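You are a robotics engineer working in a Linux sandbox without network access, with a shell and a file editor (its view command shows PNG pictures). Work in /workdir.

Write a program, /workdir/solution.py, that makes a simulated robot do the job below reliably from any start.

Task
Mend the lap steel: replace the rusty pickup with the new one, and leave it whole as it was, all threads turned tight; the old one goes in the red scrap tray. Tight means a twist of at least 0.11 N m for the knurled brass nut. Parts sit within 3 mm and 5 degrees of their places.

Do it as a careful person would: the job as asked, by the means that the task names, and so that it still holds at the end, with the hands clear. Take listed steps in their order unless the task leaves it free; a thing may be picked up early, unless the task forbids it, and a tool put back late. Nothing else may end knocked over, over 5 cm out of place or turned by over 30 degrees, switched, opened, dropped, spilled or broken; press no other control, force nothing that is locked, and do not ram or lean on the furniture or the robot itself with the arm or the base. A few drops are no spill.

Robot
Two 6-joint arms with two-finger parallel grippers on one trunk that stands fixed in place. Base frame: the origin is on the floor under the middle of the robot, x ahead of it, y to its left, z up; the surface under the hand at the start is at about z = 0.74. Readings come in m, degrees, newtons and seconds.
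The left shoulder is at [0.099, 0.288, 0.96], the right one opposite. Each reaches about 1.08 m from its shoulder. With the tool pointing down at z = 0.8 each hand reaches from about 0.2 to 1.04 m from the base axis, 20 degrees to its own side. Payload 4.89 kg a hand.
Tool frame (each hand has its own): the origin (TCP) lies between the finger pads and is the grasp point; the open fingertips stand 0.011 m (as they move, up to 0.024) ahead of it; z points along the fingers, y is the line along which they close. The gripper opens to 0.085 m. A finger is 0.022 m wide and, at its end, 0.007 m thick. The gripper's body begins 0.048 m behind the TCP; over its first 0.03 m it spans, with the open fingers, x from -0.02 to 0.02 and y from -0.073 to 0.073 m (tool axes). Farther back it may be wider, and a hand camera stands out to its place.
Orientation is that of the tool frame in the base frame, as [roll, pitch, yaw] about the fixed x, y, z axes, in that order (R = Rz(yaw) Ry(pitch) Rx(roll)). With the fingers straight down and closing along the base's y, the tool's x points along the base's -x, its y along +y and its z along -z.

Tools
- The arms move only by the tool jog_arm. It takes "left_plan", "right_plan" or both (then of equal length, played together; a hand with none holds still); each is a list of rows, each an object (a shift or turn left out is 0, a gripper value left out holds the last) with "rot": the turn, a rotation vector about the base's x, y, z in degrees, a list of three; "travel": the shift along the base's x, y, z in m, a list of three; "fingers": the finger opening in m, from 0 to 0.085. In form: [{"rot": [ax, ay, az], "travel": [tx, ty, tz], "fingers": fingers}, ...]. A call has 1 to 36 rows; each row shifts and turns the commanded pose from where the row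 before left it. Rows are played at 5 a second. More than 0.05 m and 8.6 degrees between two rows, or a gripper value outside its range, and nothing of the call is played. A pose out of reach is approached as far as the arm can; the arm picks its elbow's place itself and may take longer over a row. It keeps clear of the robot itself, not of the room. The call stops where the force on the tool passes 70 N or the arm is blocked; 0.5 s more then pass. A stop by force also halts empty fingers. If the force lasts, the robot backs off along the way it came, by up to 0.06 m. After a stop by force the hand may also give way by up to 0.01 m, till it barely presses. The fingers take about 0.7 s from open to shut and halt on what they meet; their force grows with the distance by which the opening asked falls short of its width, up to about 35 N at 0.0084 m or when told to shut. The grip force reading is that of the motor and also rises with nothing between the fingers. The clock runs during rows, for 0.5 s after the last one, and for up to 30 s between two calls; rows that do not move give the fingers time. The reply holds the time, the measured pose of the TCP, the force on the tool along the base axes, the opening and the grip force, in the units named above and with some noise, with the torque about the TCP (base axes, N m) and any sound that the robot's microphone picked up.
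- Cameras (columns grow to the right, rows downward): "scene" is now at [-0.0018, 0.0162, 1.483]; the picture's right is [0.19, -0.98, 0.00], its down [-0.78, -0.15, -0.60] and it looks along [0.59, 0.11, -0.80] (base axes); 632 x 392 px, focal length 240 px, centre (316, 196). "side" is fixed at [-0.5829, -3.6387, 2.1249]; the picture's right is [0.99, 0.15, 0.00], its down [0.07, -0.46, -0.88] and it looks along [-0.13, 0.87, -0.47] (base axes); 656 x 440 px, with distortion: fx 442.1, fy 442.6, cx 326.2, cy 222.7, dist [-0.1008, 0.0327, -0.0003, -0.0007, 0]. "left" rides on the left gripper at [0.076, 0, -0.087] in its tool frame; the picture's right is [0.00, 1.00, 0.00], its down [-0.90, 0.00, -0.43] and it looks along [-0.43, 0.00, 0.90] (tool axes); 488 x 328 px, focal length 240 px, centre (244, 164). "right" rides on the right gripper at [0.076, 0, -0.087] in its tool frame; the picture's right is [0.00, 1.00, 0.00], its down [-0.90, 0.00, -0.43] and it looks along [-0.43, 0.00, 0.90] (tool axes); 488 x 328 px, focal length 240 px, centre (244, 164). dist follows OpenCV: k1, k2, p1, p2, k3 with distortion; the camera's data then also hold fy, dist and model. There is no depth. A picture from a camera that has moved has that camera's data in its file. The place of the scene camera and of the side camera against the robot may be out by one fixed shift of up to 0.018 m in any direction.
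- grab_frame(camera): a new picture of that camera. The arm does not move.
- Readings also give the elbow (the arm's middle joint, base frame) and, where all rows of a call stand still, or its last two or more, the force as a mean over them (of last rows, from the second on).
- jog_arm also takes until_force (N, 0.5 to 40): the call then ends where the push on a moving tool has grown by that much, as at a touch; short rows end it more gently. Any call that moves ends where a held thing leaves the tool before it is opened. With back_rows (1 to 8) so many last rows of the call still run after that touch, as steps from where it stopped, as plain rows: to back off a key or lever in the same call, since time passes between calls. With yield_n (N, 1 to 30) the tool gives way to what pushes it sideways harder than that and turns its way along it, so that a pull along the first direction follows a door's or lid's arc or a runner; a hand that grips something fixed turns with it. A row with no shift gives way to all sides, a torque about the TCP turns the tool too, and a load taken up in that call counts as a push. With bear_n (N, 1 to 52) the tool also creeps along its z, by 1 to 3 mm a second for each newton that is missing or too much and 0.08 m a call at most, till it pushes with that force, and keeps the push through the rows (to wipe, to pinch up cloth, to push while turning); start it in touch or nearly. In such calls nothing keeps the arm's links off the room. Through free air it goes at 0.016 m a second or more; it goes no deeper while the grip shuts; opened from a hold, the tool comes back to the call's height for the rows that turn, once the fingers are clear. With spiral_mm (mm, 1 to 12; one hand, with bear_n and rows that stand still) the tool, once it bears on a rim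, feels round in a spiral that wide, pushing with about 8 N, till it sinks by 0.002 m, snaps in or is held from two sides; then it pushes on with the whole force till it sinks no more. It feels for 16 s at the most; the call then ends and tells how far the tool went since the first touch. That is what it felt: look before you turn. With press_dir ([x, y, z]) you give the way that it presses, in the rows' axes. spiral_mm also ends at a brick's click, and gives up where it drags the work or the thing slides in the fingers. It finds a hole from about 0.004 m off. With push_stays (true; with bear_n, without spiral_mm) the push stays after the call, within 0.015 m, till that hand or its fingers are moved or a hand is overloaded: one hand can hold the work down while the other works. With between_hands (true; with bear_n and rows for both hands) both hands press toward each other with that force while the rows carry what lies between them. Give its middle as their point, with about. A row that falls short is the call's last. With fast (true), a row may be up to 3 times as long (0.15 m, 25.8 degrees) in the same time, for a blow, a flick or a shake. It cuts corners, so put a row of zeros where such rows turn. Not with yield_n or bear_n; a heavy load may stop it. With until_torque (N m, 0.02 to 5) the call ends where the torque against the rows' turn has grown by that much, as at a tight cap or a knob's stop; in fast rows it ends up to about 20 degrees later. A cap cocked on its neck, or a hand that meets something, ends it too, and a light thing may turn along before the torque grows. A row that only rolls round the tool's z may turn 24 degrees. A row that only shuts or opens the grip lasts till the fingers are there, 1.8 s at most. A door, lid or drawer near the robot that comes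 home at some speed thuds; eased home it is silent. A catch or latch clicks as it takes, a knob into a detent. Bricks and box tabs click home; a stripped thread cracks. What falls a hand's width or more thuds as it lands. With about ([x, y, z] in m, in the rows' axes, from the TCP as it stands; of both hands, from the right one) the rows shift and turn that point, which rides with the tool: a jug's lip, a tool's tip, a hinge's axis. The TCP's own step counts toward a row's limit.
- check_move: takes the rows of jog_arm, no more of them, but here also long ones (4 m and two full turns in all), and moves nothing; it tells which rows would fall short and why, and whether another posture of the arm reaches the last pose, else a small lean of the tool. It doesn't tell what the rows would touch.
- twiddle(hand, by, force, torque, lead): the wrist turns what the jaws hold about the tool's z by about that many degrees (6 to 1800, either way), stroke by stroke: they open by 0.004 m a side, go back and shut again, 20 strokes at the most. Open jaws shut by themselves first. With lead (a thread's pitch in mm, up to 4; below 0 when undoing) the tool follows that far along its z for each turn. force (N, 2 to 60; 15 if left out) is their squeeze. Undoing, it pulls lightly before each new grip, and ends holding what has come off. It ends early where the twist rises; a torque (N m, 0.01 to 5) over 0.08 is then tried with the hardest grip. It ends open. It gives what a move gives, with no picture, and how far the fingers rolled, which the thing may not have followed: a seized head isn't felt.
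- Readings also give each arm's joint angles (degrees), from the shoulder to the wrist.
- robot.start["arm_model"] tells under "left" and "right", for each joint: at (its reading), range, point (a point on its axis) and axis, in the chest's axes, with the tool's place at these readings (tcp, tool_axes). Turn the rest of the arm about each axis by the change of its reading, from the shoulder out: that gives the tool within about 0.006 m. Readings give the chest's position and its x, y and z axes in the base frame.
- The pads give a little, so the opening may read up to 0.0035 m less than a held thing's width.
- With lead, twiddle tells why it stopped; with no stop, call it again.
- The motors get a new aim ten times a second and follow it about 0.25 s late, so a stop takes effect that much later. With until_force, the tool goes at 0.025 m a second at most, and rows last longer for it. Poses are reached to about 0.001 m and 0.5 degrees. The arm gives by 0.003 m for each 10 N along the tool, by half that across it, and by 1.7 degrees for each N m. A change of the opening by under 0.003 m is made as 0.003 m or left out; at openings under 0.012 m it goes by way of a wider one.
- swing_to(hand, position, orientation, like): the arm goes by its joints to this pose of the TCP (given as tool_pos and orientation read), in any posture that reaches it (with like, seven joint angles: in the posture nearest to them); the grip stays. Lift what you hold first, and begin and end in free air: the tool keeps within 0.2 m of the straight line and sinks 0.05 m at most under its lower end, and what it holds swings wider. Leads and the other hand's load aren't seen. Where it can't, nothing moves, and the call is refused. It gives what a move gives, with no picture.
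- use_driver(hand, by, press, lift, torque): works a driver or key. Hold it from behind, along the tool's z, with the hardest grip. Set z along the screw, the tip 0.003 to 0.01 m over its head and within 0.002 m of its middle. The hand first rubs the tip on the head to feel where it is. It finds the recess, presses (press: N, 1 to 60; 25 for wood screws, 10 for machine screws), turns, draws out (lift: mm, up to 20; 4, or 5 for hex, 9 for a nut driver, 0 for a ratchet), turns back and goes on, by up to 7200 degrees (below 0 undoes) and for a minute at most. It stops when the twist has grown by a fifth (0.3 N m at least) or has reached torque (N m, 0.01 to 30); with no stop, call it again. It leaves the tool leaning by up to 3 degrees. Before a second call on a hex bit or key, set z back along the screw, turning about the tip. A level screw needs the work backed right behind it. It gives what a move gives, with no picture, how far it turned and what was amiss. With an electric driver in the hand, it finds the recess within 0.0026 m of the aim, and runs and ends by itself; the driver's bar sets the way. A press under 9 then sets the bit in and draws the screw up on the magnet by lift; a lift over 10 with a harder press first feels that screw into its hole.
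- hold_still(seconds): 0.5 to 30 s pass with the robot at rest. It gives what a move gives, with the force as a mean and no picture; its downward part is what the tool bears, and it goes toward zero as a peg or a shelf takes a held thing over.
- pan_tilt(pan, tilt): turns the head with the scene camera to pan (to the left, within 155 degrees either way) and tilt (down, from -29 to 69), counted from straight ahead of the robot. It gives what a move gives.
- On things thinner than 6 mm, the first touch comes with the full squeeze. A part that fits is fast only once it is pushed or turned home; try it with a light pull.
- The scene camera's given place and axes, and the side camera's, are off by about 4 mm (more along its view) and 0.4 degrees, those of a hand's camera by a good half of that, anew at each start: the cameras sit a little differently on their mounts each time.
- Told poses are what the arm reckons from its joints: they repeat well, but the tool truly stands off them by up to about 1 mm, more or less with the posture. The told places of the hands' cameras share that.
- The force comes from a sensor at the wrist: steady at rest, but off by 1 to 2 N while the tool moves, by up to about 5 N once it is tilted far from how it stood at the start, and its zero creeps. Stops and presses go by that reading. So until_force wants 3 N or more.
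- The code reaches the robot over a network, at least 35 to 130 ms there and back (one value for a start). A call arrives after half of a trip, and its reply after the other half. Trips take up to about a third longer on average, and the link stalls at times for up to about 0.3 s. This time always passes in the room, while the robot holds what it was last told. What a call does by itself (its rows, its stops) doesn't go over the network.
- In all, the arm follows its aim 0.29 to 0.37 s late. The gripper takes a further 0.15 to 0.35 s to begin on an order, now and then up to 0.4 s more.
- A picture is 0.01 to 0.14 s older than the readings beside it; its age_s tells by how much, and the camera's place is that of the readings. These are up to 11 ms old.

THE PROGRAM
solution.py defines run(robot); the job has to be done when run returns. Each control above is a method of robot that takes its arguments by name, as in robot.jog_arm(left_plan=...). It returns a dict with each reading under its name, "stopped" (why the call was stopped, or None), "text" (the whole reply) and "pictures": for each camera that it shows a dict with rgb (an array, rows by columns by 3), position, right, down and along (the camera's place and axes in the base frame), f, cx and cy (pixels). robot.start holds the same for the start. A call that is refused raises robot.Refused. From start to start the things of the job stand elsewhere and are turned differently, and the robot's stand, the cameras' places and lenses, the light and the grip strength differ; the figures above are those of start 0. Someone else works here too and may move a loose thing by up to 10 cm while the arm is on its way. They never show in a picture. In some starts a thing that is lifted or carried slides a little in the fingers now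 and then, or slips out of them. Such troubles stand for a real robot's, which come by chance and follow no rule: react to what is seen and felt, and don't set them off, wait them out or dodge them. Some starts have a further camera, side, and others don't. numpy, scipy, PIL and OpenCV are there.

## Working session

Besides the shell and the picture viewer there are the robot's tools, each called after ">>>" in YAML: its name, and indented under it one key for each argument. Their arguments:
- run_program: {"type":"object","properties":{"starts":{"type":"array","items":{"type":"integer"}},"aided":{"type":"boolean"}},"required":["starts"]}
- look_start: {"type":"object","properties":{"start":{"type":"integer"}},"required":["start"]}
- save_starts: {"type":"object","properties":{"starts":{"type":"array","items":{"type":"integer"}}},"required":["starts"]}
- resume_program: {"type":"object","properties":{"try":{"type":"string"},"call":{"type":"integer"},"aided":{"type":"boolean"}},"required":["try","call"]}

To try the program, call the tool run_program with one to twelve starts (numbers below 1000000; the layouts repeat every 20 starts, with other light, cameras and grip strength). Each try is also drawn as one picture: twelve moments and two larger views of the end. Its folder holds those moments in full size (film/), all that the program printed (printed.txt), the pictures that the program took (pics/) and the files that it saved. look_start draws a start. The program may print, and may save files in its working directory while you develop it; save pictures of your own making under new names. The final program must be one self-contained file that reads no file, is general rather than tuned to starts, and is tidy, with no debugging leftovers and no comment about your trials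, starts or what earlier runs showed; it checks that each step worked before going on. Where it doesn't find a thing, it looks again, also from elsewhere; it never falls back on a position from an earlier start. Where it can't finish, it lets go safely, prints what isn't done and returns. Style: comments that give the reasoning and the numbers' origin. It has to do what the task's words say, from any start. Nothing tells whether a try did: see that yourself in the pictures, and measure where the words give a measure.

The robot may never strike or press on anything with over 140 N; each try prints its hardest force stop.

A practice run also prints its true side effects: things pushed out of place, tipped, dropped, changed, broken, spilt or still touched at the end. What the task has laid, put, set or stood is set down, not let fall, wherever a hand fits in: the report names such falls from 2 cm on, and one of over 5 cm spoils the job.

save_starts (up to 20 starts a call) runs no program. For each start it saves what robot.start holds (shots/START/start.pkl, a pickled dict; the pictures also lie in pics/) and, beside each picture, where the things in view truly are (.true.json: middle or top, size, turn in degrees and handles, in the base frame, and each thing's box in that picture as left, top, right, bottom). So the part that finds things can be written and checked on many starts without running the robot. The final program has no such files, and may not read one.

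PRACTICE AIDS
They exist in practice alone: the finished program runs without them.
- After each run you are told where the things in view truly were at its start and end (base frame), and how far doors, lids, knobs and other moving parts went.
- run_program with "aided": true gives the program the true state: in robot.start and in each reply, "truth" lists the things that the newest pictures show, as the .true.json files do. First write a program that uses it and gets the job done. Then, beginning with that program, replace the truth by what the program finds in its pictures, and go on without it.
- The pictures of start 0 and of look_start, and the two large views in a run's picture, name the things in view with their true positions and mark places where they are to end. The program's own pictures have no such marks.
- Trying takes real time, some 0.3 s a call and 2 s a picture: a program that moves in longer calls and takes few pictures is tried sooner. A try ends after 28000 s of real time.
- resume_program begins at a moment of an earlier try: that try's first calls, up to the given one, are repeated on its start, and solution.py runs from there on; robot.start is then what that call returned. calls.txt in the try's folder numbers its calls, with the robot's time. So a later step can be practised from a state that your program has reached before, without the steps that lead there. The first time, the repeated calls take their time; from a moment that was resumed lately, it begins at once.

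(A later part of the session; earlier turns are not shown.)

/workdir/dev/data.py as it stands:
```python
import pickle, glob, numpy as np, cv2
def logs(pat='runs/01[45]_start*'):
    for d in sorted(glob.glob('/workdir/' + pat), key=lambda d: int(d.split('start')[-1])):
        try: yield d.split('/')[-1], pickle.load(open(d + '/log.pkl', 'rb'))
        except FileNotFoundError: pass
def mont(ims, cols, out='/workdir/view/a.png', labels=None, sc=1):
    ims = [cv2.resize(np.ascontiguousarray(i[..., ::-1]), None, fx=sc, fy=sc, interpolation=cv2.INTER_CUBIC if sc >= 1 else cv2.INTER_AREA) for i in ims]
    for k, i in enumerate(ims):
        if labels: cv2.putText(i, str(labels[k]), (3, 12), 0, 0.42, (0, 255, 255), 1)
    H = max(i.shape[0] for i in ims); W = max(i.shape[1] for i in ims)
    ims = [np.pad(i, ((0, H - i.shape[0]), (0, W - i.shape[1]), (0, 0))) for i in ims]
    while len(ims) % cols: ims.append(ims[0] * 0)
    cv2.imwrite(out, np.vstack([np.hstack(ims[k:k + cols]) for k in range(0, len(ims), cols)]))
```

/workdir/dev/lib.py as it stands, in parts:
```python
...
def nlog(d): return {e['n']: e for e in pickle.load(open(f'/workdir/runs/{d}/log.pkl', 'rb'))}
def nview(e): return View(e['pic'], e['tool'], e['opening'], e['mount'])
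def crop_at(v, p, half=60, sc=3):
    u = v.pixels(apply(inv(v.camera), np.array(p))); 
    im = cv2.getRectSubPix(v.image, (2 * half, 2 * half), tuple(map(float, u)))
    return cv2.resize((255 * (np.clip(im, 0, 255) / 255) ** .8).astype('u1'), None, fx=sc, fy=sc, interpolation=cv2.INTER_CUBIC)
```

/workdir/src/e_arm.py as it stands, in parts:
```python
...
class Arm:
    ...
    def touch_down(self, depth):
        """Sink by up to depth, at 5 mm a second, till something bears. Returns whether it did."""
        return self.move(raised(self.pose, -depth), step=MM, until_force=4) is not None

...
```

>>> run_program:
  starts: [10,12,13,14,15,16,17,18,19]
  aided: true

```text
start 10: the program ran to its end; ended at 1018 s after 432 calls; force stops 0; side effects: none; picture: runs/030_start10/film.png
truly, at the start (base frame, m): new pickup middle [0.458, 0.172, 0.751], turned -174.0 degrees; hand rest middle [0.575, 0.05, 0.796], turned -90.0 degrees; knurled brass nut middle [0.517, 0.05, 0.806], turned -90.0 degrees; rusty pickup middle [0.575, 0.05, 0.777], turned -90.0 degrees; scrap top [0.591, 0.297, 0.744], turned 131.0 degrees; lap steel guitar middle [0.575, -0.161, 0.774], turned -90.0 degrees; red scrap tray middle [0.591, 0.297, 0.754], turned 131.0 degrees; leaflet middle [0.851, -0.062, 0.873], turned -93.0 degrees
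truly, at the end (base frame, m): new pickup middle [0.573, 0.05, 0.777], turned -89.0 degrees; hand rest middle [0.573, 0.05, 0.796], turned -90.0 degrees; knurled brass nut middle [0.515, 0.05, 0.806], turned -112.0 degrees; rusty pickup middle [0.59, 0.296, 0.755], turned 132.0 degrees; scrap top [0.591, 0.297, 0.744], turned 131.0 degrees; lap steel guitar middle [0.574, -0.161, 0.774], turned -90.0 degrees; red scrap tray middle [0.591, 0.297, 0.754], turned 131.0 degrees; leaflet middle [0.851, -0.062, 0.873], turned -93.0 degrees; yellow plug middle [0.461, -0.701, 0.746], turned -90.0 degrees; yellow lead middle [0.33, -0.728, 0.743]; yellow plug middle [0.461, -0.755, 0.746], turned -90.0 degrees
the brass nut is no longer where it was.
          ~~~~~~~~~~~~~~^^^^^^
  File "solution.py", line 1458, in g
    r = f(s, *a)
  File "solution.py", line 1043, in is_seated
    pose = best_fit(view, part, guesses, ON_STUD if part is NUT else LEVEL)
  File "solution.py", line 1446, in best_fit
    _p('   FIT', thing.name, {LYING: 'lying', LEVEL: 'level', GRIPPED: 'gripped'}[spread], f'q={q:.2f}', None if p is None else _ps(p), '| hand ' + _ps(inv(view.tool) @ p) if p is not None and spread == GRIPPED else '')
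                             ~~~~~~~~~~~~~~~~~~~~~~~~~~~~~~~~~~~~~~~~~~~~~~~~~~~~^^^^^^^^
KeyError: (0.3, 1, 4, 0.02, 0.02, 4)

start 12: the program ran to its end; ended at 648 s after 268 calls; force stops 0; side effects: none; picture: runs/030_start12/film.png
truly, at the start (base frame, m): new pickup middle [0.43, 0.158, 0.751], turned -63.0 degrees; hand rest middle [0.575, 0.05, 0.796], turned -90.0 degrees; knurled brass nut middle [0.517, 0.05, 0.806], turned -90.0 degrees; rusty pickup middle [0.575, 0.05, 0.777], turned -90.0 degrees; scrap top [0.655, 0.275, 0.744], turned -90.0 degrees; lap steel guitar middle [0.575, -0.161, 0.774], turned -90.0 degrees; red scrap tray middle [0.655, 0.275, 0.754], turned -90.0 degrees; leaflet middle [0.858, -0.121, 0.873], turned -89.0 degrees
truly, at the end (base frame, m): new pickup middle [0.43, 0.158, 0.751], turned -63.0 degrees; hand rest middle [0.533, 0.019, 0.781], turned -107.0 degrees; knurled brass nut middle [0.395, -0.051, 0.745], turned -20.0 degrees; rusty pickup middle [0.575, 0.05, 0.777], turned -90.0 degrees; scrap top [0.655, 0.275, 0.744], turned -90.0 degrees; lap steel guitar middle [0.575, -0.161, 0.774], turned -90.0 degrees; red scrap tray middle [0.655, 0.275, 0.754], turned -90.0 degrees; leaflet middle [0.858, -0.121, 0.873], turned -89.0 degrees; yellow plug middle [0.461, -0.701, 0.746], turned -90.0 degrees; yellow lead middle [0.33, -0.728, 0.743]; yellow plug middle [0.461, -0.755, 0.746], turned -90.0 degrees
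the fingers missed the hand rest.
the fingers missed the hand rest.
the fingers missed the hand rest.
the fingers missed the hand rest.
the fingers missed the hand rest.
the fingers missed the hand rest.
the fingers missed the hand rest.
the fingers missed the hand rest.
the fingers missed the hand rest.
the fingers missed the hand rest.
Stopped: 12 tries came to nothing. Not done: take the hand rest off; put the rusty pickup in the scrap tray; fit the new pickup; put the hand rest back; run the nut down; tighten the nut; check the whole.

start 13: the program ran to its end; ended at 550 s after 220 calls; force stops 0; side effects: none; picture: runs/030_start13/film.png
truly, at the start (base frame, m): new pickup middle [0.376, 0.308, 0.751], turned 139.0 degrees; hand rest middle [0.575, 0.15, 0.796], turned -90.0 degrees; knurled brass nut middle [0.517, 0.15, 0.806], turned -90.0 degrees; rusty pickup middle [0.575, 0.15, 0.777], turned -90.0 degrees; scrap top [0.655, 0.375, 0.744], turned -90.0 degrees; lap steel guitar middle [0.575, -0.061, 0.774], turned -90.0 degrees; red scrap tray middle [0.655, 0.375, 0.754], turned -90.0 degrees; leaflet middle [0.848, 0.152, 0.873], turned -91.0 degrees
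truly, at the end (base frame, m): new pickup middle [0.376, 0.308, 0.751], turned 139.0 degrees; hand rest middle [0.528, 0.182, 0.781], turned 91.0 degrees; knurled brass nut middle [0.395, 0.05, 0.745], turned -93.0 degrees; rusty pickup middle [0.575, 0.15, 0.777], turned -90.0 degrees; scrap top [0.655, 0.375, 0.744], turned -90.0 degrees; lap steel guitar middle [0.575, -0.061, 0.774], turned -90.0 degrees; red scrap tray middle [0.655, 0.375, 0.754], turned -90.0 degrees; leaflet middle [0.848, 0.152, 0.873], turned -91.0 degrees; yellow plug middle [0.461, -0.601, 0.746], turned -90.0 degrees; yellow plug middle [0.461, -0.655, 0.746], turned -90.0 degrees; yellow lead middle [0.33, -0.628, 0.743]; red plug middle [0.461, -0.717, 0.746], turned -90.0 degrees
the hand met something on its way.
the hand met something on its way.
the hand met something on its way.
the hand met something on its way.
the hand met something on its way.
the hand met something on its way.
the hand met something on its way.
the hand met something on its way.
the hand met something on its way.
the hand met something on its way.
the hand met something on its way.
Stopped: 12 tries came to nothing. Not done: take the hand rest off; put the rusty pickup in the scrap tray; fit the new pickup; put the hand rest back; run the nut down; tighten the nut; check the whole.

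start 14: the program ran to its end; ended at 1521 s after 653 calls; force stops 1, the hardest at 70 N; side effects: none; picture: runs/030_start14/film.png
truly, at the start (base frame, m): new pickup middle [0.503, 0.232, 0.751], turned -166.0 degrees; hand rest middle [0.575, 0.05, 0.796], turned -90.0 degrees; knurled brass nut middle [0.517, 0.05, 0.806], turned -90.0 degrees; rusty pickup middle [0.575, 0.05, 0.777], turned -90.0 degrees; scrap top [0.655, 0.275, 0.744], turned -90.0 degrees; lap steel guitar middle [0.575, -0.161, 0.774], turned -90.0 degrees; red scrap tray middle [0.655, 0.275, 0.754], turned -90.0 degrees; leaflet middle [0.867, 0.081, 0.873], turned -92.0 degrees
truly, at the end (base frame, m): new pickup middle [0.574, 0.05, 0.777], turned -90.0 degrees; hand rest middle [0.574, 0.05, 0.796], turned -90.0 degrees; knurled brass nut middle [0.516, 0.05, 0.806], turned -113.0 degrees; rusty pickup middle [0.655, 0.28, 0.755], turned 87.0 degrees; scrap top [0.656, 0.278, 0.744], turned -90.0 degrees; lap steel guitar middle [0.574, -0.161, 0.774], turned -90.0 degrees; red scrap tray middle [0.656, 0.278, 0.754], turned -90.0 degrees; leaflet middle [0.867, 0.081, 0.873], turned -92.0 degrees; yellow plug middle [0.461, -0.701, 0.746], turned -90.0 degrees; yellow lead middle [0.33, -0.728, 0.743]; yellow plug middle [0.461, -0.755, 0.746], turned -90.0 degrees
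the fingers missed the rusty pickup.
the nut slides down over the stud, so it is upside down.
          ~~~~~~~~~~~~~~^^^^^^
  File "solution.py", line 1458, in g
    r = f(s, *a)
  File "solution.py", line 1043, in is_seated
    pose = best_fit(view, part, guesses, ON_STUD if part is NUT else LEVEL)
  File "solution.py", line 1446, in best_fit
    _p('   FIT', thing.name, {LYING: 'lying', LEVEL: 'level', GRIPPED: 'gripped'}[spread], f'q={q:.2f}', None if p is None else _ps(p), '| hand ' + _ps(inv(view.tool) @ p) if p is not None and spread == GRIPPED else '')
                             ~~~~~~~~~~~~~~~~~~~~~~~~~~~~~~~~~~~~~~~~~~~~~~~~~~~~^^^^^^^^
KeyError: (0.3, 1, 4, 0.02, 0.02, 4)

start 15: the program ran to its end; ended at 999 s after 408 calls; force stops 0; side effects: none; picture: runs/030_start15/film.png
truly, at the start (base frame, m): new pickup middle [0.392, 0.18, 0.751], turned -94.0 degrees; hand rest middle [0.575, 0.05, 0.796], turned -90.0 degrees; knurled brass nut middle [0.517, 0.05, 0.806], turned -90.0 degrees; rusty pickup middle [0.575, 0.05, 0.777], turned -90.0 degrees; scrap top [0.655, 0.275, 0.744], turned -90.0 degrees; red scrap tray middle [0.655, 0.275, 0.754], turned -90.0 degrees; lap steel guitar middle [0.575, -0.161, 0.774], turned -90.0 degrees; leaflet middle [0.774, -0.082, 0.873], turned -92.0 degrees
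truly, at the end (base frame, m): new pickup middle [0.574, 0.05, 0.777], turned -90.0 degrees; hand rest middle [0.574, 0.05, 0.796], turned -90.0 degrees; knurled brass nut middle [0.516, 0.05, 0.806], turned -84.0 degrees; rusty pickup middle [0.655, 0.277, 0.755], turned 87.0 degrees; scrap top [0.655, 0.275, 0.744], turned -90.0 degrees; lap steel guitar middle [0.575, -0.16, 0.774], turned -90.0 degrees; leaflet middle [0.774, -0.082, 0.873], turned -92.0 degrees; red scrap tray middle [0.655, 0.275, 0.754], turned -90.0 degrees; yellow plug middle [0.461, -0.701, 0.746], turned -90.0 degrees; yellow lead middle [0.33, -0.728, 0.743]; yellow plug middle [0.461, -0.755, 0.746], turned -90.0 degrees
          ~~~~~~~~~~~~~~^^^^^^
  File "solution.py", line 1458, in g
    r = f(s, *a)
  File "solution.py", line 1043, in is_seated
    pose = best_fit(view, part, guesses, ON_STUD if part is NUT else LEVEL)
  File "solution.py", line 1446, in best_fit
    _p('   FIT', thing.name, {LYING: 'lying', LEVEL: 'level', GRIPPED: 'gripped'}[spread], f'q={q:.2f}', None if p is None else _ps(p), '| hand ' + _ps(inv(view.tool) @ p) if p is not None and spread == GRIPPED else '')
                             ~~~~~~~~~~~~~~~~~~~~~~~~~~~~~~~~~~~~~~~~~~~~~~~~~~~~^^^^^^^^
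KeyError: (0.3, 1, 4, 0.02, 0.02, 4)

start 16: the program ran to its end; ended at 645 s after 321 calls; force stops 0; side effects: none; picture: runs/030_start16/film.png
truly, at the start (base frame, m): new pickup middle [0.444, 0.244, 0.751], turned 144.0 degrees; hand rest middle [0.575, 0.05, 0.796], turned -90.0 degrees; knurled brass nut middle [0.517, 0.05, 0.806], turned -90.0 degrees; rusty pickup middle [0.575, 0.05, 0.777], turned -90.0 degrees; scrap top [0.655, 0.275, 0.744], turned -90.0 degrees; lap steel guitar middle [0.575, -0.161, 0.774], turned -90.0 degrees; red scrap tray middle [0.655, 0.275, 0.754], turned -90.0 degrees; leaflet middle [0.819, -0.04, 0.873], turned -93.0 degrees
truly, at the end (base frame, m): new pickup middle [0.507, 0.187, 0.751], turned 149.0 degrees; hand rest middle [0.395, 0.049, 0.745], turned -90.0 degrees; knurled brass nut middle [0.394, -0.051, 0.745], turned -101.0 degrees; rusty pickup middle [0.655, 0.275, 0.755], turned -93.0 degrees; scrap top [0.655, 0.275, 0.744], turned -90.0 degrees; red scrap tray middle [0.655, 0.275, 0.754], turned -90.0 degrees; lap steel guitar middle [0.575, -0.161, 0.774], turned -90.0 degrees; leaflet middle [0.819, -0.04, 0.873], turned -93.0 degrees; yellow plug middle [0.461, -0.701, 0.746], turned -90.0 degrees; yellow lead middle [0.33, -0.728, 0.743]; yellow plug middle [0.461, -0.755, 0.746], turned -90.0 degrees
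the hand met something on its way.
the hand met something on its way.
the hand met something on its way.
the hand met something on its way.
the hand met something on its way.
the hand met something on its way.
the hand met something on its way.
the hand met something on its way.
the hand met something on its way.
the hand met something on its way.
Stopped: 12 tries came to nothing. Not done: fit the new pickup; put the hand rest back; run the nut down; tighten the nut; check the whole.

start 17: the program ran to its end; ended at 1156 s after 481 calls; force stops 0; side effects: none; picture: runs/030_start17/film.png
truly, at the start (base frame, m): new pickup middle [0.476, 0.273, 0.751], turned -22.0 degrees; hand rest middle [0.575, 0.05, 0.796], turned -90.0 degrees; knurled brass nut middle [0.517, 0.05, 0.806], turned -90.0 degrees; rusty pickup middle [0.575, 0.05, 0.777], turned -90.0 degrees; scrap top [0.655, 0.275, 0.744], turned -90.0 degrees; red scrap tray middle [0.655, 0.275, 0.754], turned -90.0 degrees; lap steel guitar middle [0.575, -0.161, 0.774], turned -90.0 degrees; leaflet middle [0.823, -0.135, 0.873], turned -90.0 degrees
truly, at the end (base frame, m): new pickup middle [0.574, 0.051, 0.777], turned 90.0 degrees; hand rest middle [0.575, 0.05, 0.796], turned -90.0 degrees; knurled brass nut middle [0.517, 0.05, 0.806], turned 46.0 degrees; rusty pickup middle [0.655, 0.275, 0.755], turned -94.0 degrees; scrap top [0.655, 0.275, 0.744], turned -90.0 degrees; lap steel guitar middle [0.575, -0.161, 0.774], turned -90.0 degrees; red scrap tray middle [0.655, 0.275, 0.754], turned -90.0 degrees; leaflet middle [0.823, -0.135, 0.873], turned -90.0 degrees; yellow plug middle [0.461, -0.701, 0.746], turned -90.0 degrees; yellow lead middle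 [0.33, -0.728, 0.743]; yellow plug middle [0.461, -0.755, 0.746], turned -90.0 degrees
the new pickup is no longer where it was.
          ~~~~~~~~~~~~~~^^^^^^
  File "solution.py", line 1458, in g
    r = f(s, *a)
  File "solution.py", line 1043, in is_seated
    pose = best_fit(view, part, guesses, ON_STUD if part is NUT else LEVEL)
  File "solution.py", line 1446, in best_fit
    _p('   FIT', thing.name, {LYING: 'lying', LEVEL: 'level', GRIPPED: 'gripped'}[spread], f'q={q:.2f}', None if p is None else _ps(p), '| hand ' + _ps(inv(view.tool) @ p) if p is not None and spread == GRIPPED else '')
                             ~~~~~~~~~~~~~~~~~~~~~~~~~~~~~~~~~~~~~~~~~~~~~~~~~~~~^^^^^^^^
KeyError: (0.3, 1, 4, 0.02, 0.02, 4)

start 18: the program ran to its end; ended at 766 s after 374 calls; force stops 0; side effects: none; picture: runs/030_start18/film.png
truly, at the start (base frame, m): new pickup middle [0.547, 0.256, 0.751], turned -62.0 degrees; hand rest middle [0.675, 0.05, 0.796], turned -90.0 degrees; knurled brass nut middle [0.617, 0.05, 0.806], turned -90.0 degrees; rusty pickup middle [0.675, 0.05, 0.777], turned -90.0 degrees; scrap top [0.755, 0.275, 0.744], turned -90.0 degrees; lap steel guitar middle [0.675, -0.161, 0.774], turned -90.0 degrees; leaflet middle [0.973, -0.125, 0.873], turned -90.0 degrees; red scrap tray middle [0.755, 0.275, 0.754], turned -90.0 degrees
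truly, at the end (base frame, m): new pickup middle [0.674, 0.05, 0.777], turned -90.0 degrees; hand rest middle [0.483, -0.012, 0.745], turned -86.0 degrees; knurled brass nut middle [0.495, -0.053, 0.745], turned -31.0 degrees; rusty pickup middle [0.755, 0.277, 0.755], turned -93.0 degrees; scrap top [0.755, 0.275, 0.744], turned -90.0 degrees; lap steel guitar middle [0.675, -0.161, 0.774], turned -90.0 degrees; yellow lead middle [0.43, -0.728, 0.743]; yellow plug middle [0.561, -0.701, 0.746], turned -90.0 degrees; red scrap tray middle [0.755, 0.275, 0.754], turned -90.0 degrees
the hand rest is no longer where it was.
the hand met something on its way.
the hand met something on its way.
the hand met something on its way.
the hand met something on its way.
the hand met something on its way.
the hand met something on its way.
the hand met something on its way.
the hand met something on its way.
the hand met something on its way.
the hand met something on its way.
the hand met something on its way.
Stopped: 12 tries came to nothing. Not done: put the hand rest back; run the nut down; tighten the nut; check the whole.

start 19: the program ran to its end; ended at 1238 s after 565 calls; force stops 0; side effects: none; picture: runs/030_start19/film.png
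truly, at the start (base frame, m): new pickup middle [0.32, 0.037, 0.751], turned 61.0 degrees; hand rest middle [0.575, 0.1, 0.796], turned -90.0 degrees; knurled brass nut middle [0.517, 0.1, 0.806], turned -90.0 degrees; rusty pickup middle [0.575, 0.1, 0.777], turned -90.0 degrees; scrap top [0.655, 0.325, 0.744], turned -90.0 degrees; lap steel guitar middle [0.575, -0.111, 0.774], turned -90.0 degrees; red scrap tray middle [0.655, 0.325, 0.754], turned -90.0 degrees; leaflet middle [0.867, 0.021, 0.873], turned -93.0 degrees
truly, at the end (base frame, m): new pickup middle [0.574, 0.1, 0.777], turned 90.0 degrees; hand rest middle [0.575, 0.101, 0.796], turned -90.0 degrees; knurled brass nut middle [0.516, 0.101, 0.806], turned 31.0 degrees; rusty pickup middle [0.655, 0.326, 0.755], turned -93.0 degrees; scrap top [0.655, 0.325, 0.744], turned -90.0 degrees; lap steel guitar middle [0.575, -0.11, 0.774], turned -90.0 degrees; red scrap tray middle [0.655, 0.325, 0.754], turned -90.0 degrees; leaflet middle [0.867, 0.021, 0.873], turned -93.0 degrees; yellow plug middle [0.461, -0.651, 0.746], turned -90.0 degrees; yellow lead middle [0.33, -0.678, 0.743]; yellow plug middle [0.461, -0.705, 0.746], turned -90.0 degrees
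the hand met something on its way.
the nut slides down over the stud, so it is upside down.
          ~~~~~~~~~~~~~~^^^^^^
  File "solution.py", line 1458, in g
    r = f(s, *a)
  File "solution.py", line 1043, in is_seated
    pose = best_fit(view, part, guesses, ON_STUD if part is NUT else LEVEL)
  File "solution.py", line 1446, in best_fit
    _p('   FIT', thing.name, {LYING: 'lying', LEVEL: 'level', GRIPPED: 'gripped'}[spread], f'q={q:.2f}', None if p is None else _ps(p), '| hand ' + _ps(inv(view.tool) @ p) if p is not None and spread == GRIPPED else '')
                             ~~~~~~~~~~~~~~~~~~~~~~~~~~~~~~~~~~~~~~~~~~~~~~~~~~~~^^^^^^^^
KeyError: (0.3, 1, 4, 0.02, 0.02, 4)
```

```bash
cd /workdir; python dev/tort.py 030
```

```text
== 030_start10 (1° q0.88 @-117,122,11) 
  #45 DROP brass (0° q1.00 @-182,-102,5) 
  #64 DROP brass (1° q1.00 @-182,-102,5) [#78 the brass nut is no longer where it was.] (3° q1.00 @-175,-29,5) 
  #126 DROP hand (1° q0.93 @-183,1,5) 
  #175 DROP rusty (4° q0.89 @0,0,37) 
  #194 DROP rusty (26° q0.99 @0,76,53) lay_out (0° q0.99 @-181,21,11) 
  #267 DROP new (178° q0.93 @-126,71,11) lay_out 
  #287 DROP new (179° q0.89 @-147,82,11) turn_over (90° q0.88 @-146,88,17) lay_out (1° q0.88 @-147,101,11) [#432 Traceback (most recent call last):]
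== 030_start12 (1° q0.88 @-145,108,11) 
  #44 DROP brass (3° q1.00 @-102,-55,5) 
  #92 DROP hand (2° q0.85 @1,0,56) 
  #111 DROP hand (4° q0.93 @-41,-31,41) [#130 the fingers missed the hand rest.] (2° q0.93 @-41,-31,41) [#146 the fingers missed the hand rest.] (2° q0.93 @-41,-31,41) [#160 the fingers missed the hand rest.] (3° q0.91 @-41,-31,41) [#175 the fingers missed the hand rest.] (3° q0.92 @-41,-31,41) [#189 the fingers missed the hand rest.] (4° q0.92 @-41,-31,41) [#205 the fingers missed the hand rest.] (2° q0.94 @-41,-31,41) [#221 the fingers missed the hand rest.] (2° q0.90 @-41,-31,41) [#235 the fingers missed the hand rest.] (2° q0.92 @-41,-31,41) [#251 the fingers missed the hand rest.] (2° q0.93 @-41,-31,41) [#266 the fingers missed the hand rest.] [#266 12 tries came to nothing. Not done: take the han]
== 030_start13 (1° q0.89 @-199,158,11) 
  #72 DROP hand (179° q0.91 @-46,32,41) [#88 the hand met something on its way.] (180° q0.83 @-46,32,41) [#100 the hand met something on its way.] (180° q0.83 @-46,32,41) [#113 the hand met something on its way.] (180° q0.86 @-46,32,41) [#125 the hand met something on its way.] (180° q0.84 @-46,32,41) [#138 the hand met something on its way.] (180° q0.84 @-46,32,41) [#152 the hand met something on its way.] (180° q0.83 @-46,32,41) [#165 the hand met something on its way.] (180° q0.82 @-46,32,41) [#179 the hand met something on its way.] (179° q0.87 @-46,32,41) [#193 the hand met something on its way.] (180° q0.85 @-46,32,41) [#206 the hand met something on its way.] (180° q0.82 @-46,32,41) [#218 the hand met something on its way.] [#218 12 tries came to nothing. Not done: take the han]
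== 030_start14 (1° q0.89 @-71,182,11) 
  #70 DROP hand (2° q0.85 @0,0,56) 
  #118 DROP rusty (5° q0.92 @0,0,37) 
  #137 DROP rusty (90° q0.88 @22,138,17) lay_out (179° q1.00 @-179,110,11) turn_over [#180 the fingers missed the rusty pickup.] (177° q1.00 @-145,177,11) lay_out (180° q1.00 @-180,100,11) turn_over (90° q0.90 @-178,108,17) lay_out (0° q1.00 @-178,121,11) 
  #295 DROP new (1° q0.91 @-12,23,47) 
  #313 DROP new (0° q0.89 @-13,23,47) 
  #360 DROP hand (179° q0.87 @-51,28,41) lay_out (180° q0.80 @-180,-1,5) turn_over hand_over (1° q0.94 @-183,0,5) 
  #465 DROP brass (89° q0.87 @-183,-83,10) lay_out 
  #482 DROP brass (174° q0.98 @-184,-100,5 !!#492 true 0° err [-0.4, -0.1, -1.0]) turn_over (89° q0.84 @-187,-98,10) lay_out (3° q0.92 @-186,-90,5 !!#536 true 180° err [-0.6, -0.0, -1.6]) [#557 the nut slides down over the stud, so it is upsi] lay_out (178° q0.89) turn_over (90° q0.81 @-183,-98,10) lay_out (5° q0.99 @-183,-89,5) [#653 Traceback (most recent call last):]
== 030_start15 (0° q0.86 @-183,131,11) 
  #44 DROP brass (1° q0.98 @-163,-60,5) 
  #123 DROP rusty (20° q1.00 @1,-2,42) lay_out 
  #141 DROP rusty (173° q0.64 @-134,-44,11 !!#152 true 180° err [-1.0, -1.7, 2.5]) (180° q1.00 @-134,-44,11) lay_out (180° q1.00 @-180,-200,11) turn_over (90° q0.93 @-180,-192,17) lay_out (1° q1.00 @-179,-185,11) 
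  #264 DROP new (1° q0.89 @-182,134,11) 
  #282 DROP new (1° q0.91 @-181,137,11) (2° q1.00 @-197,-72,4) 
  #361 DROP brass (1° q1.00 @0,-1,65) [#408 Traceback (most recent call last):]
== 030_start16 (2° q0.88 @-130,194,11) 
  #44 DROP brass (3° q0.99 @-178,-98,5) 
  #91 DROP hand (1° q0.83 @0,0,56) 
  #140 DROP rusty (0° q0.98 @39,110,47) 
  #191 DROP new (2° q0.94 @-72,142,11) 
  #211 DROP new (8° q0.82 @-67,137,11) [#229 the hand met something on its way.] [#238 the hand met something on its way.] [#247 the hand met something on its way.] [#257 the hand met something on its way.] [#266 the hand met something on its way.] [#276 the hand met something on its way.] [#287 the hand met something on its way.] [#298 the hand met something on its way.] [#308 the hand met something on its way.] [#319 the hand met something on its way.] [#319 12 tries came to nothing. Not done: fit the new ]
== 030_start17 (1° q0.88 @-98,223,11) 
  #45 DROP brass (3° q0.92 @-143,-90,5) 
  #65 DROP brass (1° q1.00 @-141,-93,5) 
  #142 DROP rusty (0° q0.98 @81,226,15) [#185 the new pickup is no longer where it was.] (2° q0.89 @-14,262,11) 
  #205 DROP new (1° q0.87 @-3,258,11) lay_out (1° q0.92 @-97,151,11) 
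  #243 DROP new (2° q0.87 @-96,151,11) (1° q0.95 @-91,158,11) 
  #307 DROP hand (0° q0.93 @-180,-1,5) 
  #328 DROP hand (156° q0.89 @-95,44,33) lay_out (180° q0.84 @-180,1,5) turn_over hand_over (3° q0.97 @-183,2,5) (1° q0.94 @-183,1,5) [#481 Traceback (most recent call last):]
== 030_start18 (1° q0.82 @-127,206,11) 
  #43 DROP brass (2° q0.96 @-106,-27,5) 
  #65 DROP brass (4° q1.00 @-133,-52,5) 
  #170 DROP new (0° q0.91 @-124,188,11) 
  #190 DROP new (0° q0.96 @-20,29,47) lay_out (0° q0.83 @-180,100,11) [#254 the hand rest is no longer where it was.] (0° q0.95 @-191,-62,5) [#272 the hand met something on its way.] [#281 the hand met something on its way.] [#292 the hand met something on its way.] [#303 the hand met something on its way.] [#314 the hand met something on its way.] [#323 the hand met something on its way.] [#332 the hand met something on its way.] [#341 the hand met something on its way.] [#352 the hand met something on its way.] [#362 the hand met something on its way.] [#372 the hand met something on its way.] [#372 12 tries came to nothing. Not done: put the hand]
== 030_start19 (0° q0.88 @-255,-62,11) (2° q0.92 @-119,17,5 !!#54 true 180° err [0.5, 0.1, -0.3]) 
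  #62 DROP brass (1° q0.96 @-117,17,5 !!#72 true 180° err [-0.3, 0.3, 0.4]) (2° q0.99 @-165,79,5 !!#92 true 180° err [0.1, -0.8, 0.1]) 
  #103 DROP brass (2° q0.99 @-168,82,5 !!#114 true 180° err [0.4, -0.6, 0.5]) 
  #153 DROP hand (2° q0.89 @0,0,56) (3° q0.87 @-1,0,56) [#191 the hand met something on its way.] 
  #191 DROP hand (2° q0.88 @0,0,56) 
  #237 DROP rusty (3° q0.92 @0,1,37) 
  #256 DROP rusty (0° q1.00 @9,29,47) (0° q0.94 @-251,-61,11) (0° q0.92 @-251,-60,11) (1° q0.85 @-176,-43,11) 
  #361 DROP new (0° q0.93 @-180,-58,11) 
  #380 DROP new (2° q0.79 @-153,-64,11) (1° q0.93 @-153,-64,11) [#468 the nut slides down over the stud, so it is upsi] lay_out (179° q0.99 @-181,-99,5) turn_over (90° q0.91 @-184,-97,10) lay_out (2° q0.98 @-184,-91,5) [#565 Traceback (most recent call last):]
```

```bash
cd /workdir/dev; sed -i "s/GRIPPED: 'gripped'}\[spread\]/GRIPPED: 'gripped'}.get(spread, 'level')/" debug.py; cat > seg.sh <<'E'
#!/bin/sh
sed -n "/^#$2 /,/^#$3 /p" /workdir/runs/$1/out.txt | grep -v ' look$' | sed 's/ jog_arm//; s/ t=[0-9.]*//; s/ J=\[[^]]*\]//; s/ T=\[[^]]*\]//; s/until_force/uf/' | grep -v '^>> grasp_of' | cut -c1-170
E
chmod +x seg.sh; ./seg.sh 030_start12 121 130 | grep -v '^#12[2-3]'; echo; ./seg.sh 030_start13 82 88|tail -7; echo; ./seg.sh 030_start16 221 229 | grep -v '^#22[2-3]'; echo; ./seg.sh 030_start18 264 272| grep -v '^#26[5-6]'; echo; grep -B9 -A2 '70 N\|passed\|overload' ../runs/030_start14/out.txt | sed 's/ jog_arm//; s/ t=[0-9.]*//; s/ J=\[[^]]*\]//; s/until_force/uf/' | cut -c1-220; python - <<'E'
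from lib import *
ims=[]
for r,n,p in (('030_start12',119,(0.533,0.019,0.781)),('030_start13',80,(0.528,0.182,0.781)),('030_start16',219,(0.507,0.187,0.751)),('030_start18',262,(0.483,-0.012,0.745))):
    L=nlog(r); n=min(L,key=lambda k:abs(k-n)); ims.append(crop_at(nview(L[n]),p,90,2))
for r,n in (('030_start12',127),('030_start16',227),('030_start18',270)):
    L=nlog(r); n=max(k for k in L if k<=n); ims.append(cv2.resize(L[n]['pic']['rgb'][:,80:408],(360,360)))
mont(ims,4)
E
```

```text
#121  p=[0.4972, -0.0356, 0.9297] o=[180.0, 0.1, -99.7] F=[0.0, 0.3, -0.6] w=0.0851 g=0.1    
   FIT scrap tray lying q=0.23 None 
<< look_round [533.4, 19.2, 776.0] yaw -16.6 tilt 4.0 0.9333333333333332
   TRUE ([533.0, 19.0, 781.0], 'bench', [-41.0, -31.0, 41.0], -107.0, 0) err [0.3, -0.1, -0.3]
<< find [533.4, 19.2, 776.0] yaw -16.6 tilt 4.0
<< grasp_of Grasp([533.3, 18.9, 813.9] yaw -16.6 tilt 180.0 open 36.6 depth -5.0 plain True)
#124  p=[0.5335, 0.0189, 0.8587] o=[-179.9, -0.1, 163.3] F=[-0.2, 0.3, 0.2] w=0.0851 g=0.1    
#125 {'uf': 6} p=[0.5333, 0.0188, 0.8496] o=[179.9, 0.3, 163.3] F=[-0.2, 0.3, -0.2] w=0.0372 g=0.0    
#126  p=[0.5334, 0.019, 0.8487] o=[-179.9, -0.2, 163.8] F=[0.0, 0.2, -0.1] w=0.0372 g=0.0    
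#127  p=[0.5334, 0.0191, 0.8487] o=[-179.9, -0.2, 163.3] F=[0.3, -0.1, 0.4] w=0.0372 g=0.1    
#128 {'uf': 6} p=[0.5334, 0.0195, 0.8135] o=[-179.9, -0.2, 163.3] F=[0.1, 0.0, 0.0] w=0.0372 g=0.0    
>> take_hold hand rest 0.03661161983247864
#129  p=[0.5334, 0.0195, 0.8135] o=[-179.9, -0.2, 163.3] F=[0.1, 0.2, -0.3] w=0.0 g=27.4    
#130  p=[0.5334, 0.0195, 0.8135] o=[-179.9, -0.2, 163.3] F=[0.3, 0.2, -0.1] w=0.0369 g=0.1    

<< find [527.7, 181.5, 785.5] yaw -179.2 tilt 178.8
<< grasp_of Grasp([513.7, 181.4, 803.9] yaw 0.8 tilt 180.0 open 28.2 depth 5.6 plain False)
#84  p=[0.5143, 0.1808, 0.9302] o=[179.9, -0.3, -179.3] F=[-0.5, -0.4, 0.2] w=0.0851 g=0.0    
#85  p=[0.5133, 0.1815, 0.8599] o=[-179.7, 0.1, -179.2] F=[0.8, -0.4, 0.9] w=0.0851 g=0.1    
#86 {'uf': 6} p=[0.5139, 0.1814, 0.8391] o=[179.8, 0.1, -179.2] F=[0.2, -0.2, 0.8] w=0.0288 g=0.1    
#87  p=[0.5139, 0.1815, 0.8391] o=[179.8, 0.1, -179.2] F=[0.0, -0.5, 1.0] w=0.0288 g=0.0    
#88 {'uf': 6} p=[0.5136, 0.1815, 0.8155] o=[179.8, 0.1, -179.2] F=[0.3, -0.1, 0.9] w=0.0288 g=0.0   stopped in row 8 (left hand): the force on the tool changed by as much

   FIT scrap tray lying q=0.86 [653.3, 274.6, 739.1] yaw 89.7 tilt 0.0 
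<< look_round [508.9, 185.4, 740.0] yaw 58.8 tilt 8.5 0.8219696969696969
   TRUE ([507.0, 187.0, 751.0], 'bench', [-67.0, 137.0, 11.0], 149.0, 0) err [0.8, -0.4, -0.4]
<< find [507.8, 186.6, 739.6] yaw 58.5 tilt 0.0
<< grasp_of Grasp([507.8, 186.6, 775.3] yaw 58.5 tilt 180.0 open 48.0 depth 9.0 plain True)
#224 {'uf': 6} p=[0.5077, 0.1869, 0.8012] o=[179.9, 0.2, -121.7] F=[0.0, -0.5, 1.8] w=0.0484 g=0.0    
   FIT new pickup lying q=0.94 [506.9, 187.5, 739.7] yaw 58.8 tilt 0.0 
#226  p=[0.5075, 0.1868, 0.8] o=[179.9, 0.2, -121.2] F=[-0.3, -0.3, 1.6] w=0.0484 g=0.0    
#227  p=[0.5061, 0.1881, 0.8011] o=[179.9, 0.2, -121.2] F=[0.1, 0.7, 1.5] w=0.0484 g=0.1    
#228  p=[0.5075, 0.1871, 0.8012] o=[179.9, 0.2, -121.2] F=[0.4, 0.9, 0.8] w=0.0484 g=0.1    
#229 {'uf': 6} p=[0.5077, 0.1877, 0.788] o=[179.9, 0.3, -121.1] F=[-0.1, 1.6, 0.1] w=0.048 g=0.2   stopped in row 6 (left hand): the force on the tool changed by as much 

   FIT scrap tray lying q=0.00 None 
<< look_round [483.0, -12.4, 739.2] yaw 3.6 tilt 0.3 0.9472222222222223
   TRUE ([483.0, -12.0, 745.0], 'bench', [-191.0, -62.0, 5.0], -86.0, 0) err [0.0, -0.4, -1.1]
<< find [483.0, -12.4, 739.9] yaw 3.6 tilt 0.0
<< grasp_of Grasp([483.0, -12.4, 766.7] yaw 3.6 tilt 180.0 open 36.0 depth 7.0 plain True)
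#267 {'uf': 6} p=[0.4829, -0.0123, 0.7912] o=[179.8, 0.1, -176.3] F=[1.0, 0.1, 0.4] w=0.0363 g=0.0    
   FIT hand rest lying q=0.98 [483.0, -12.2, 739.9] yaw 3.5 tilt 0.0 
#269  p=[0.4828, -0.0123, 0.7911] o=[-179.7, 0.1, -176.8] F=[0.6, -0.1, 0.0] w=0.0363 g=0.0    
#270  p=[0.4829, -0.0124, 0.7902] o=[179.8, 0.1, -176.3] F=[1.4, 0.4, -0.1] w=0.0363 g=0.0    
#271  p=[0.4828, -0.0124, 0.7911] o=[179.8, 0.1, -176.3] F=[1.2, 0.4, 0.0] w=0.0363 g=0.1    
#272 {'uf': 6} p=[0.4831, -0.0121, 0.7676] o=[179.9, 0.1, -176.3] F=[0.5, 0.3, 0.4] w=0.0363 g=0.0   stopped in row 7 (left hand): the force on the tool changed by as muc

<< grasp_of Grasp([394.5, 160.0, 775.3] yaw -2.5 tilt 180.0 open 48.0 depth 9.0 plain True)
>> turn_over rusty pickup
#173  p=[0.3937, 0.154, 0.9298] o=[-179.9, 0.0, -92.8] F=[-0.5, 0.8, 0.3] T=[-0.16, -0.06, 0.01] w=0.0852 g=0.1    
#174  p=[0.395, 0.1549, 0.8596] o=[179.7, -0.2, -92.2] F=[-0.5, -0.2, 0.5] T=[0.02, -0.09, 0.02] w=0.0852 g=0.1    
#175 {'uf': 6} p=[0.3937, 0.1549, 0.7957] o=[-180.0, 20.2, -92.4] F=[0.1, 0.6, -0.1] T=[-0.09, 0.04, 0.01] w=0.0852 g=0.1   
#176  p=[0.394, 0.1538, 0.7957] o=[-180.0, 20.2, -92.4] F=[0.2, 1.1, -0.4] T=[-0.13, 0.04, 0.01] w=0.0852 g=0.0   
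#177  p=[0.3945, 0.155, 0.7957] o=[-180.0, 20.1, -92.4] F=[0.5, 0.9, 0.3] T=[-0.16, 0.08, 0.03] w=0.0852 g=0.0   
#178 {'uf': 6} p=[0.3943, 0.1549, 0.7604] o=[-180.0, 20.1, -92.4] F=[0.5, 0.9, -0.6] T=[-0.09, 0.07, 0.04] w=0.0852 g=0.0   
>> take_hold rusty pickup 0.084
#179  p=[0.3945, 0.1537, 0.7657] o=[179.8, 19.8, -92.5] F=[0.9, 0.8, 2.0] T=[-0.12, 0.17, 0.06] w=0.0 g=23.9  stopped in row 1 (left hand): the force on the tool passed its limit at 70 N (the readings 
#180  p=[0.3941, 0.1538, 0.7657] o=[179.8, 19.8, -92.5] F=[0.4, 0.6, -0.8] T=[-0.05, 0.08, 0.01] w=0.0843 g=0.1   
PRINT Setback in 'put the rusty pickup in the scrap tray': the fingers missed the rusty pickup.
```

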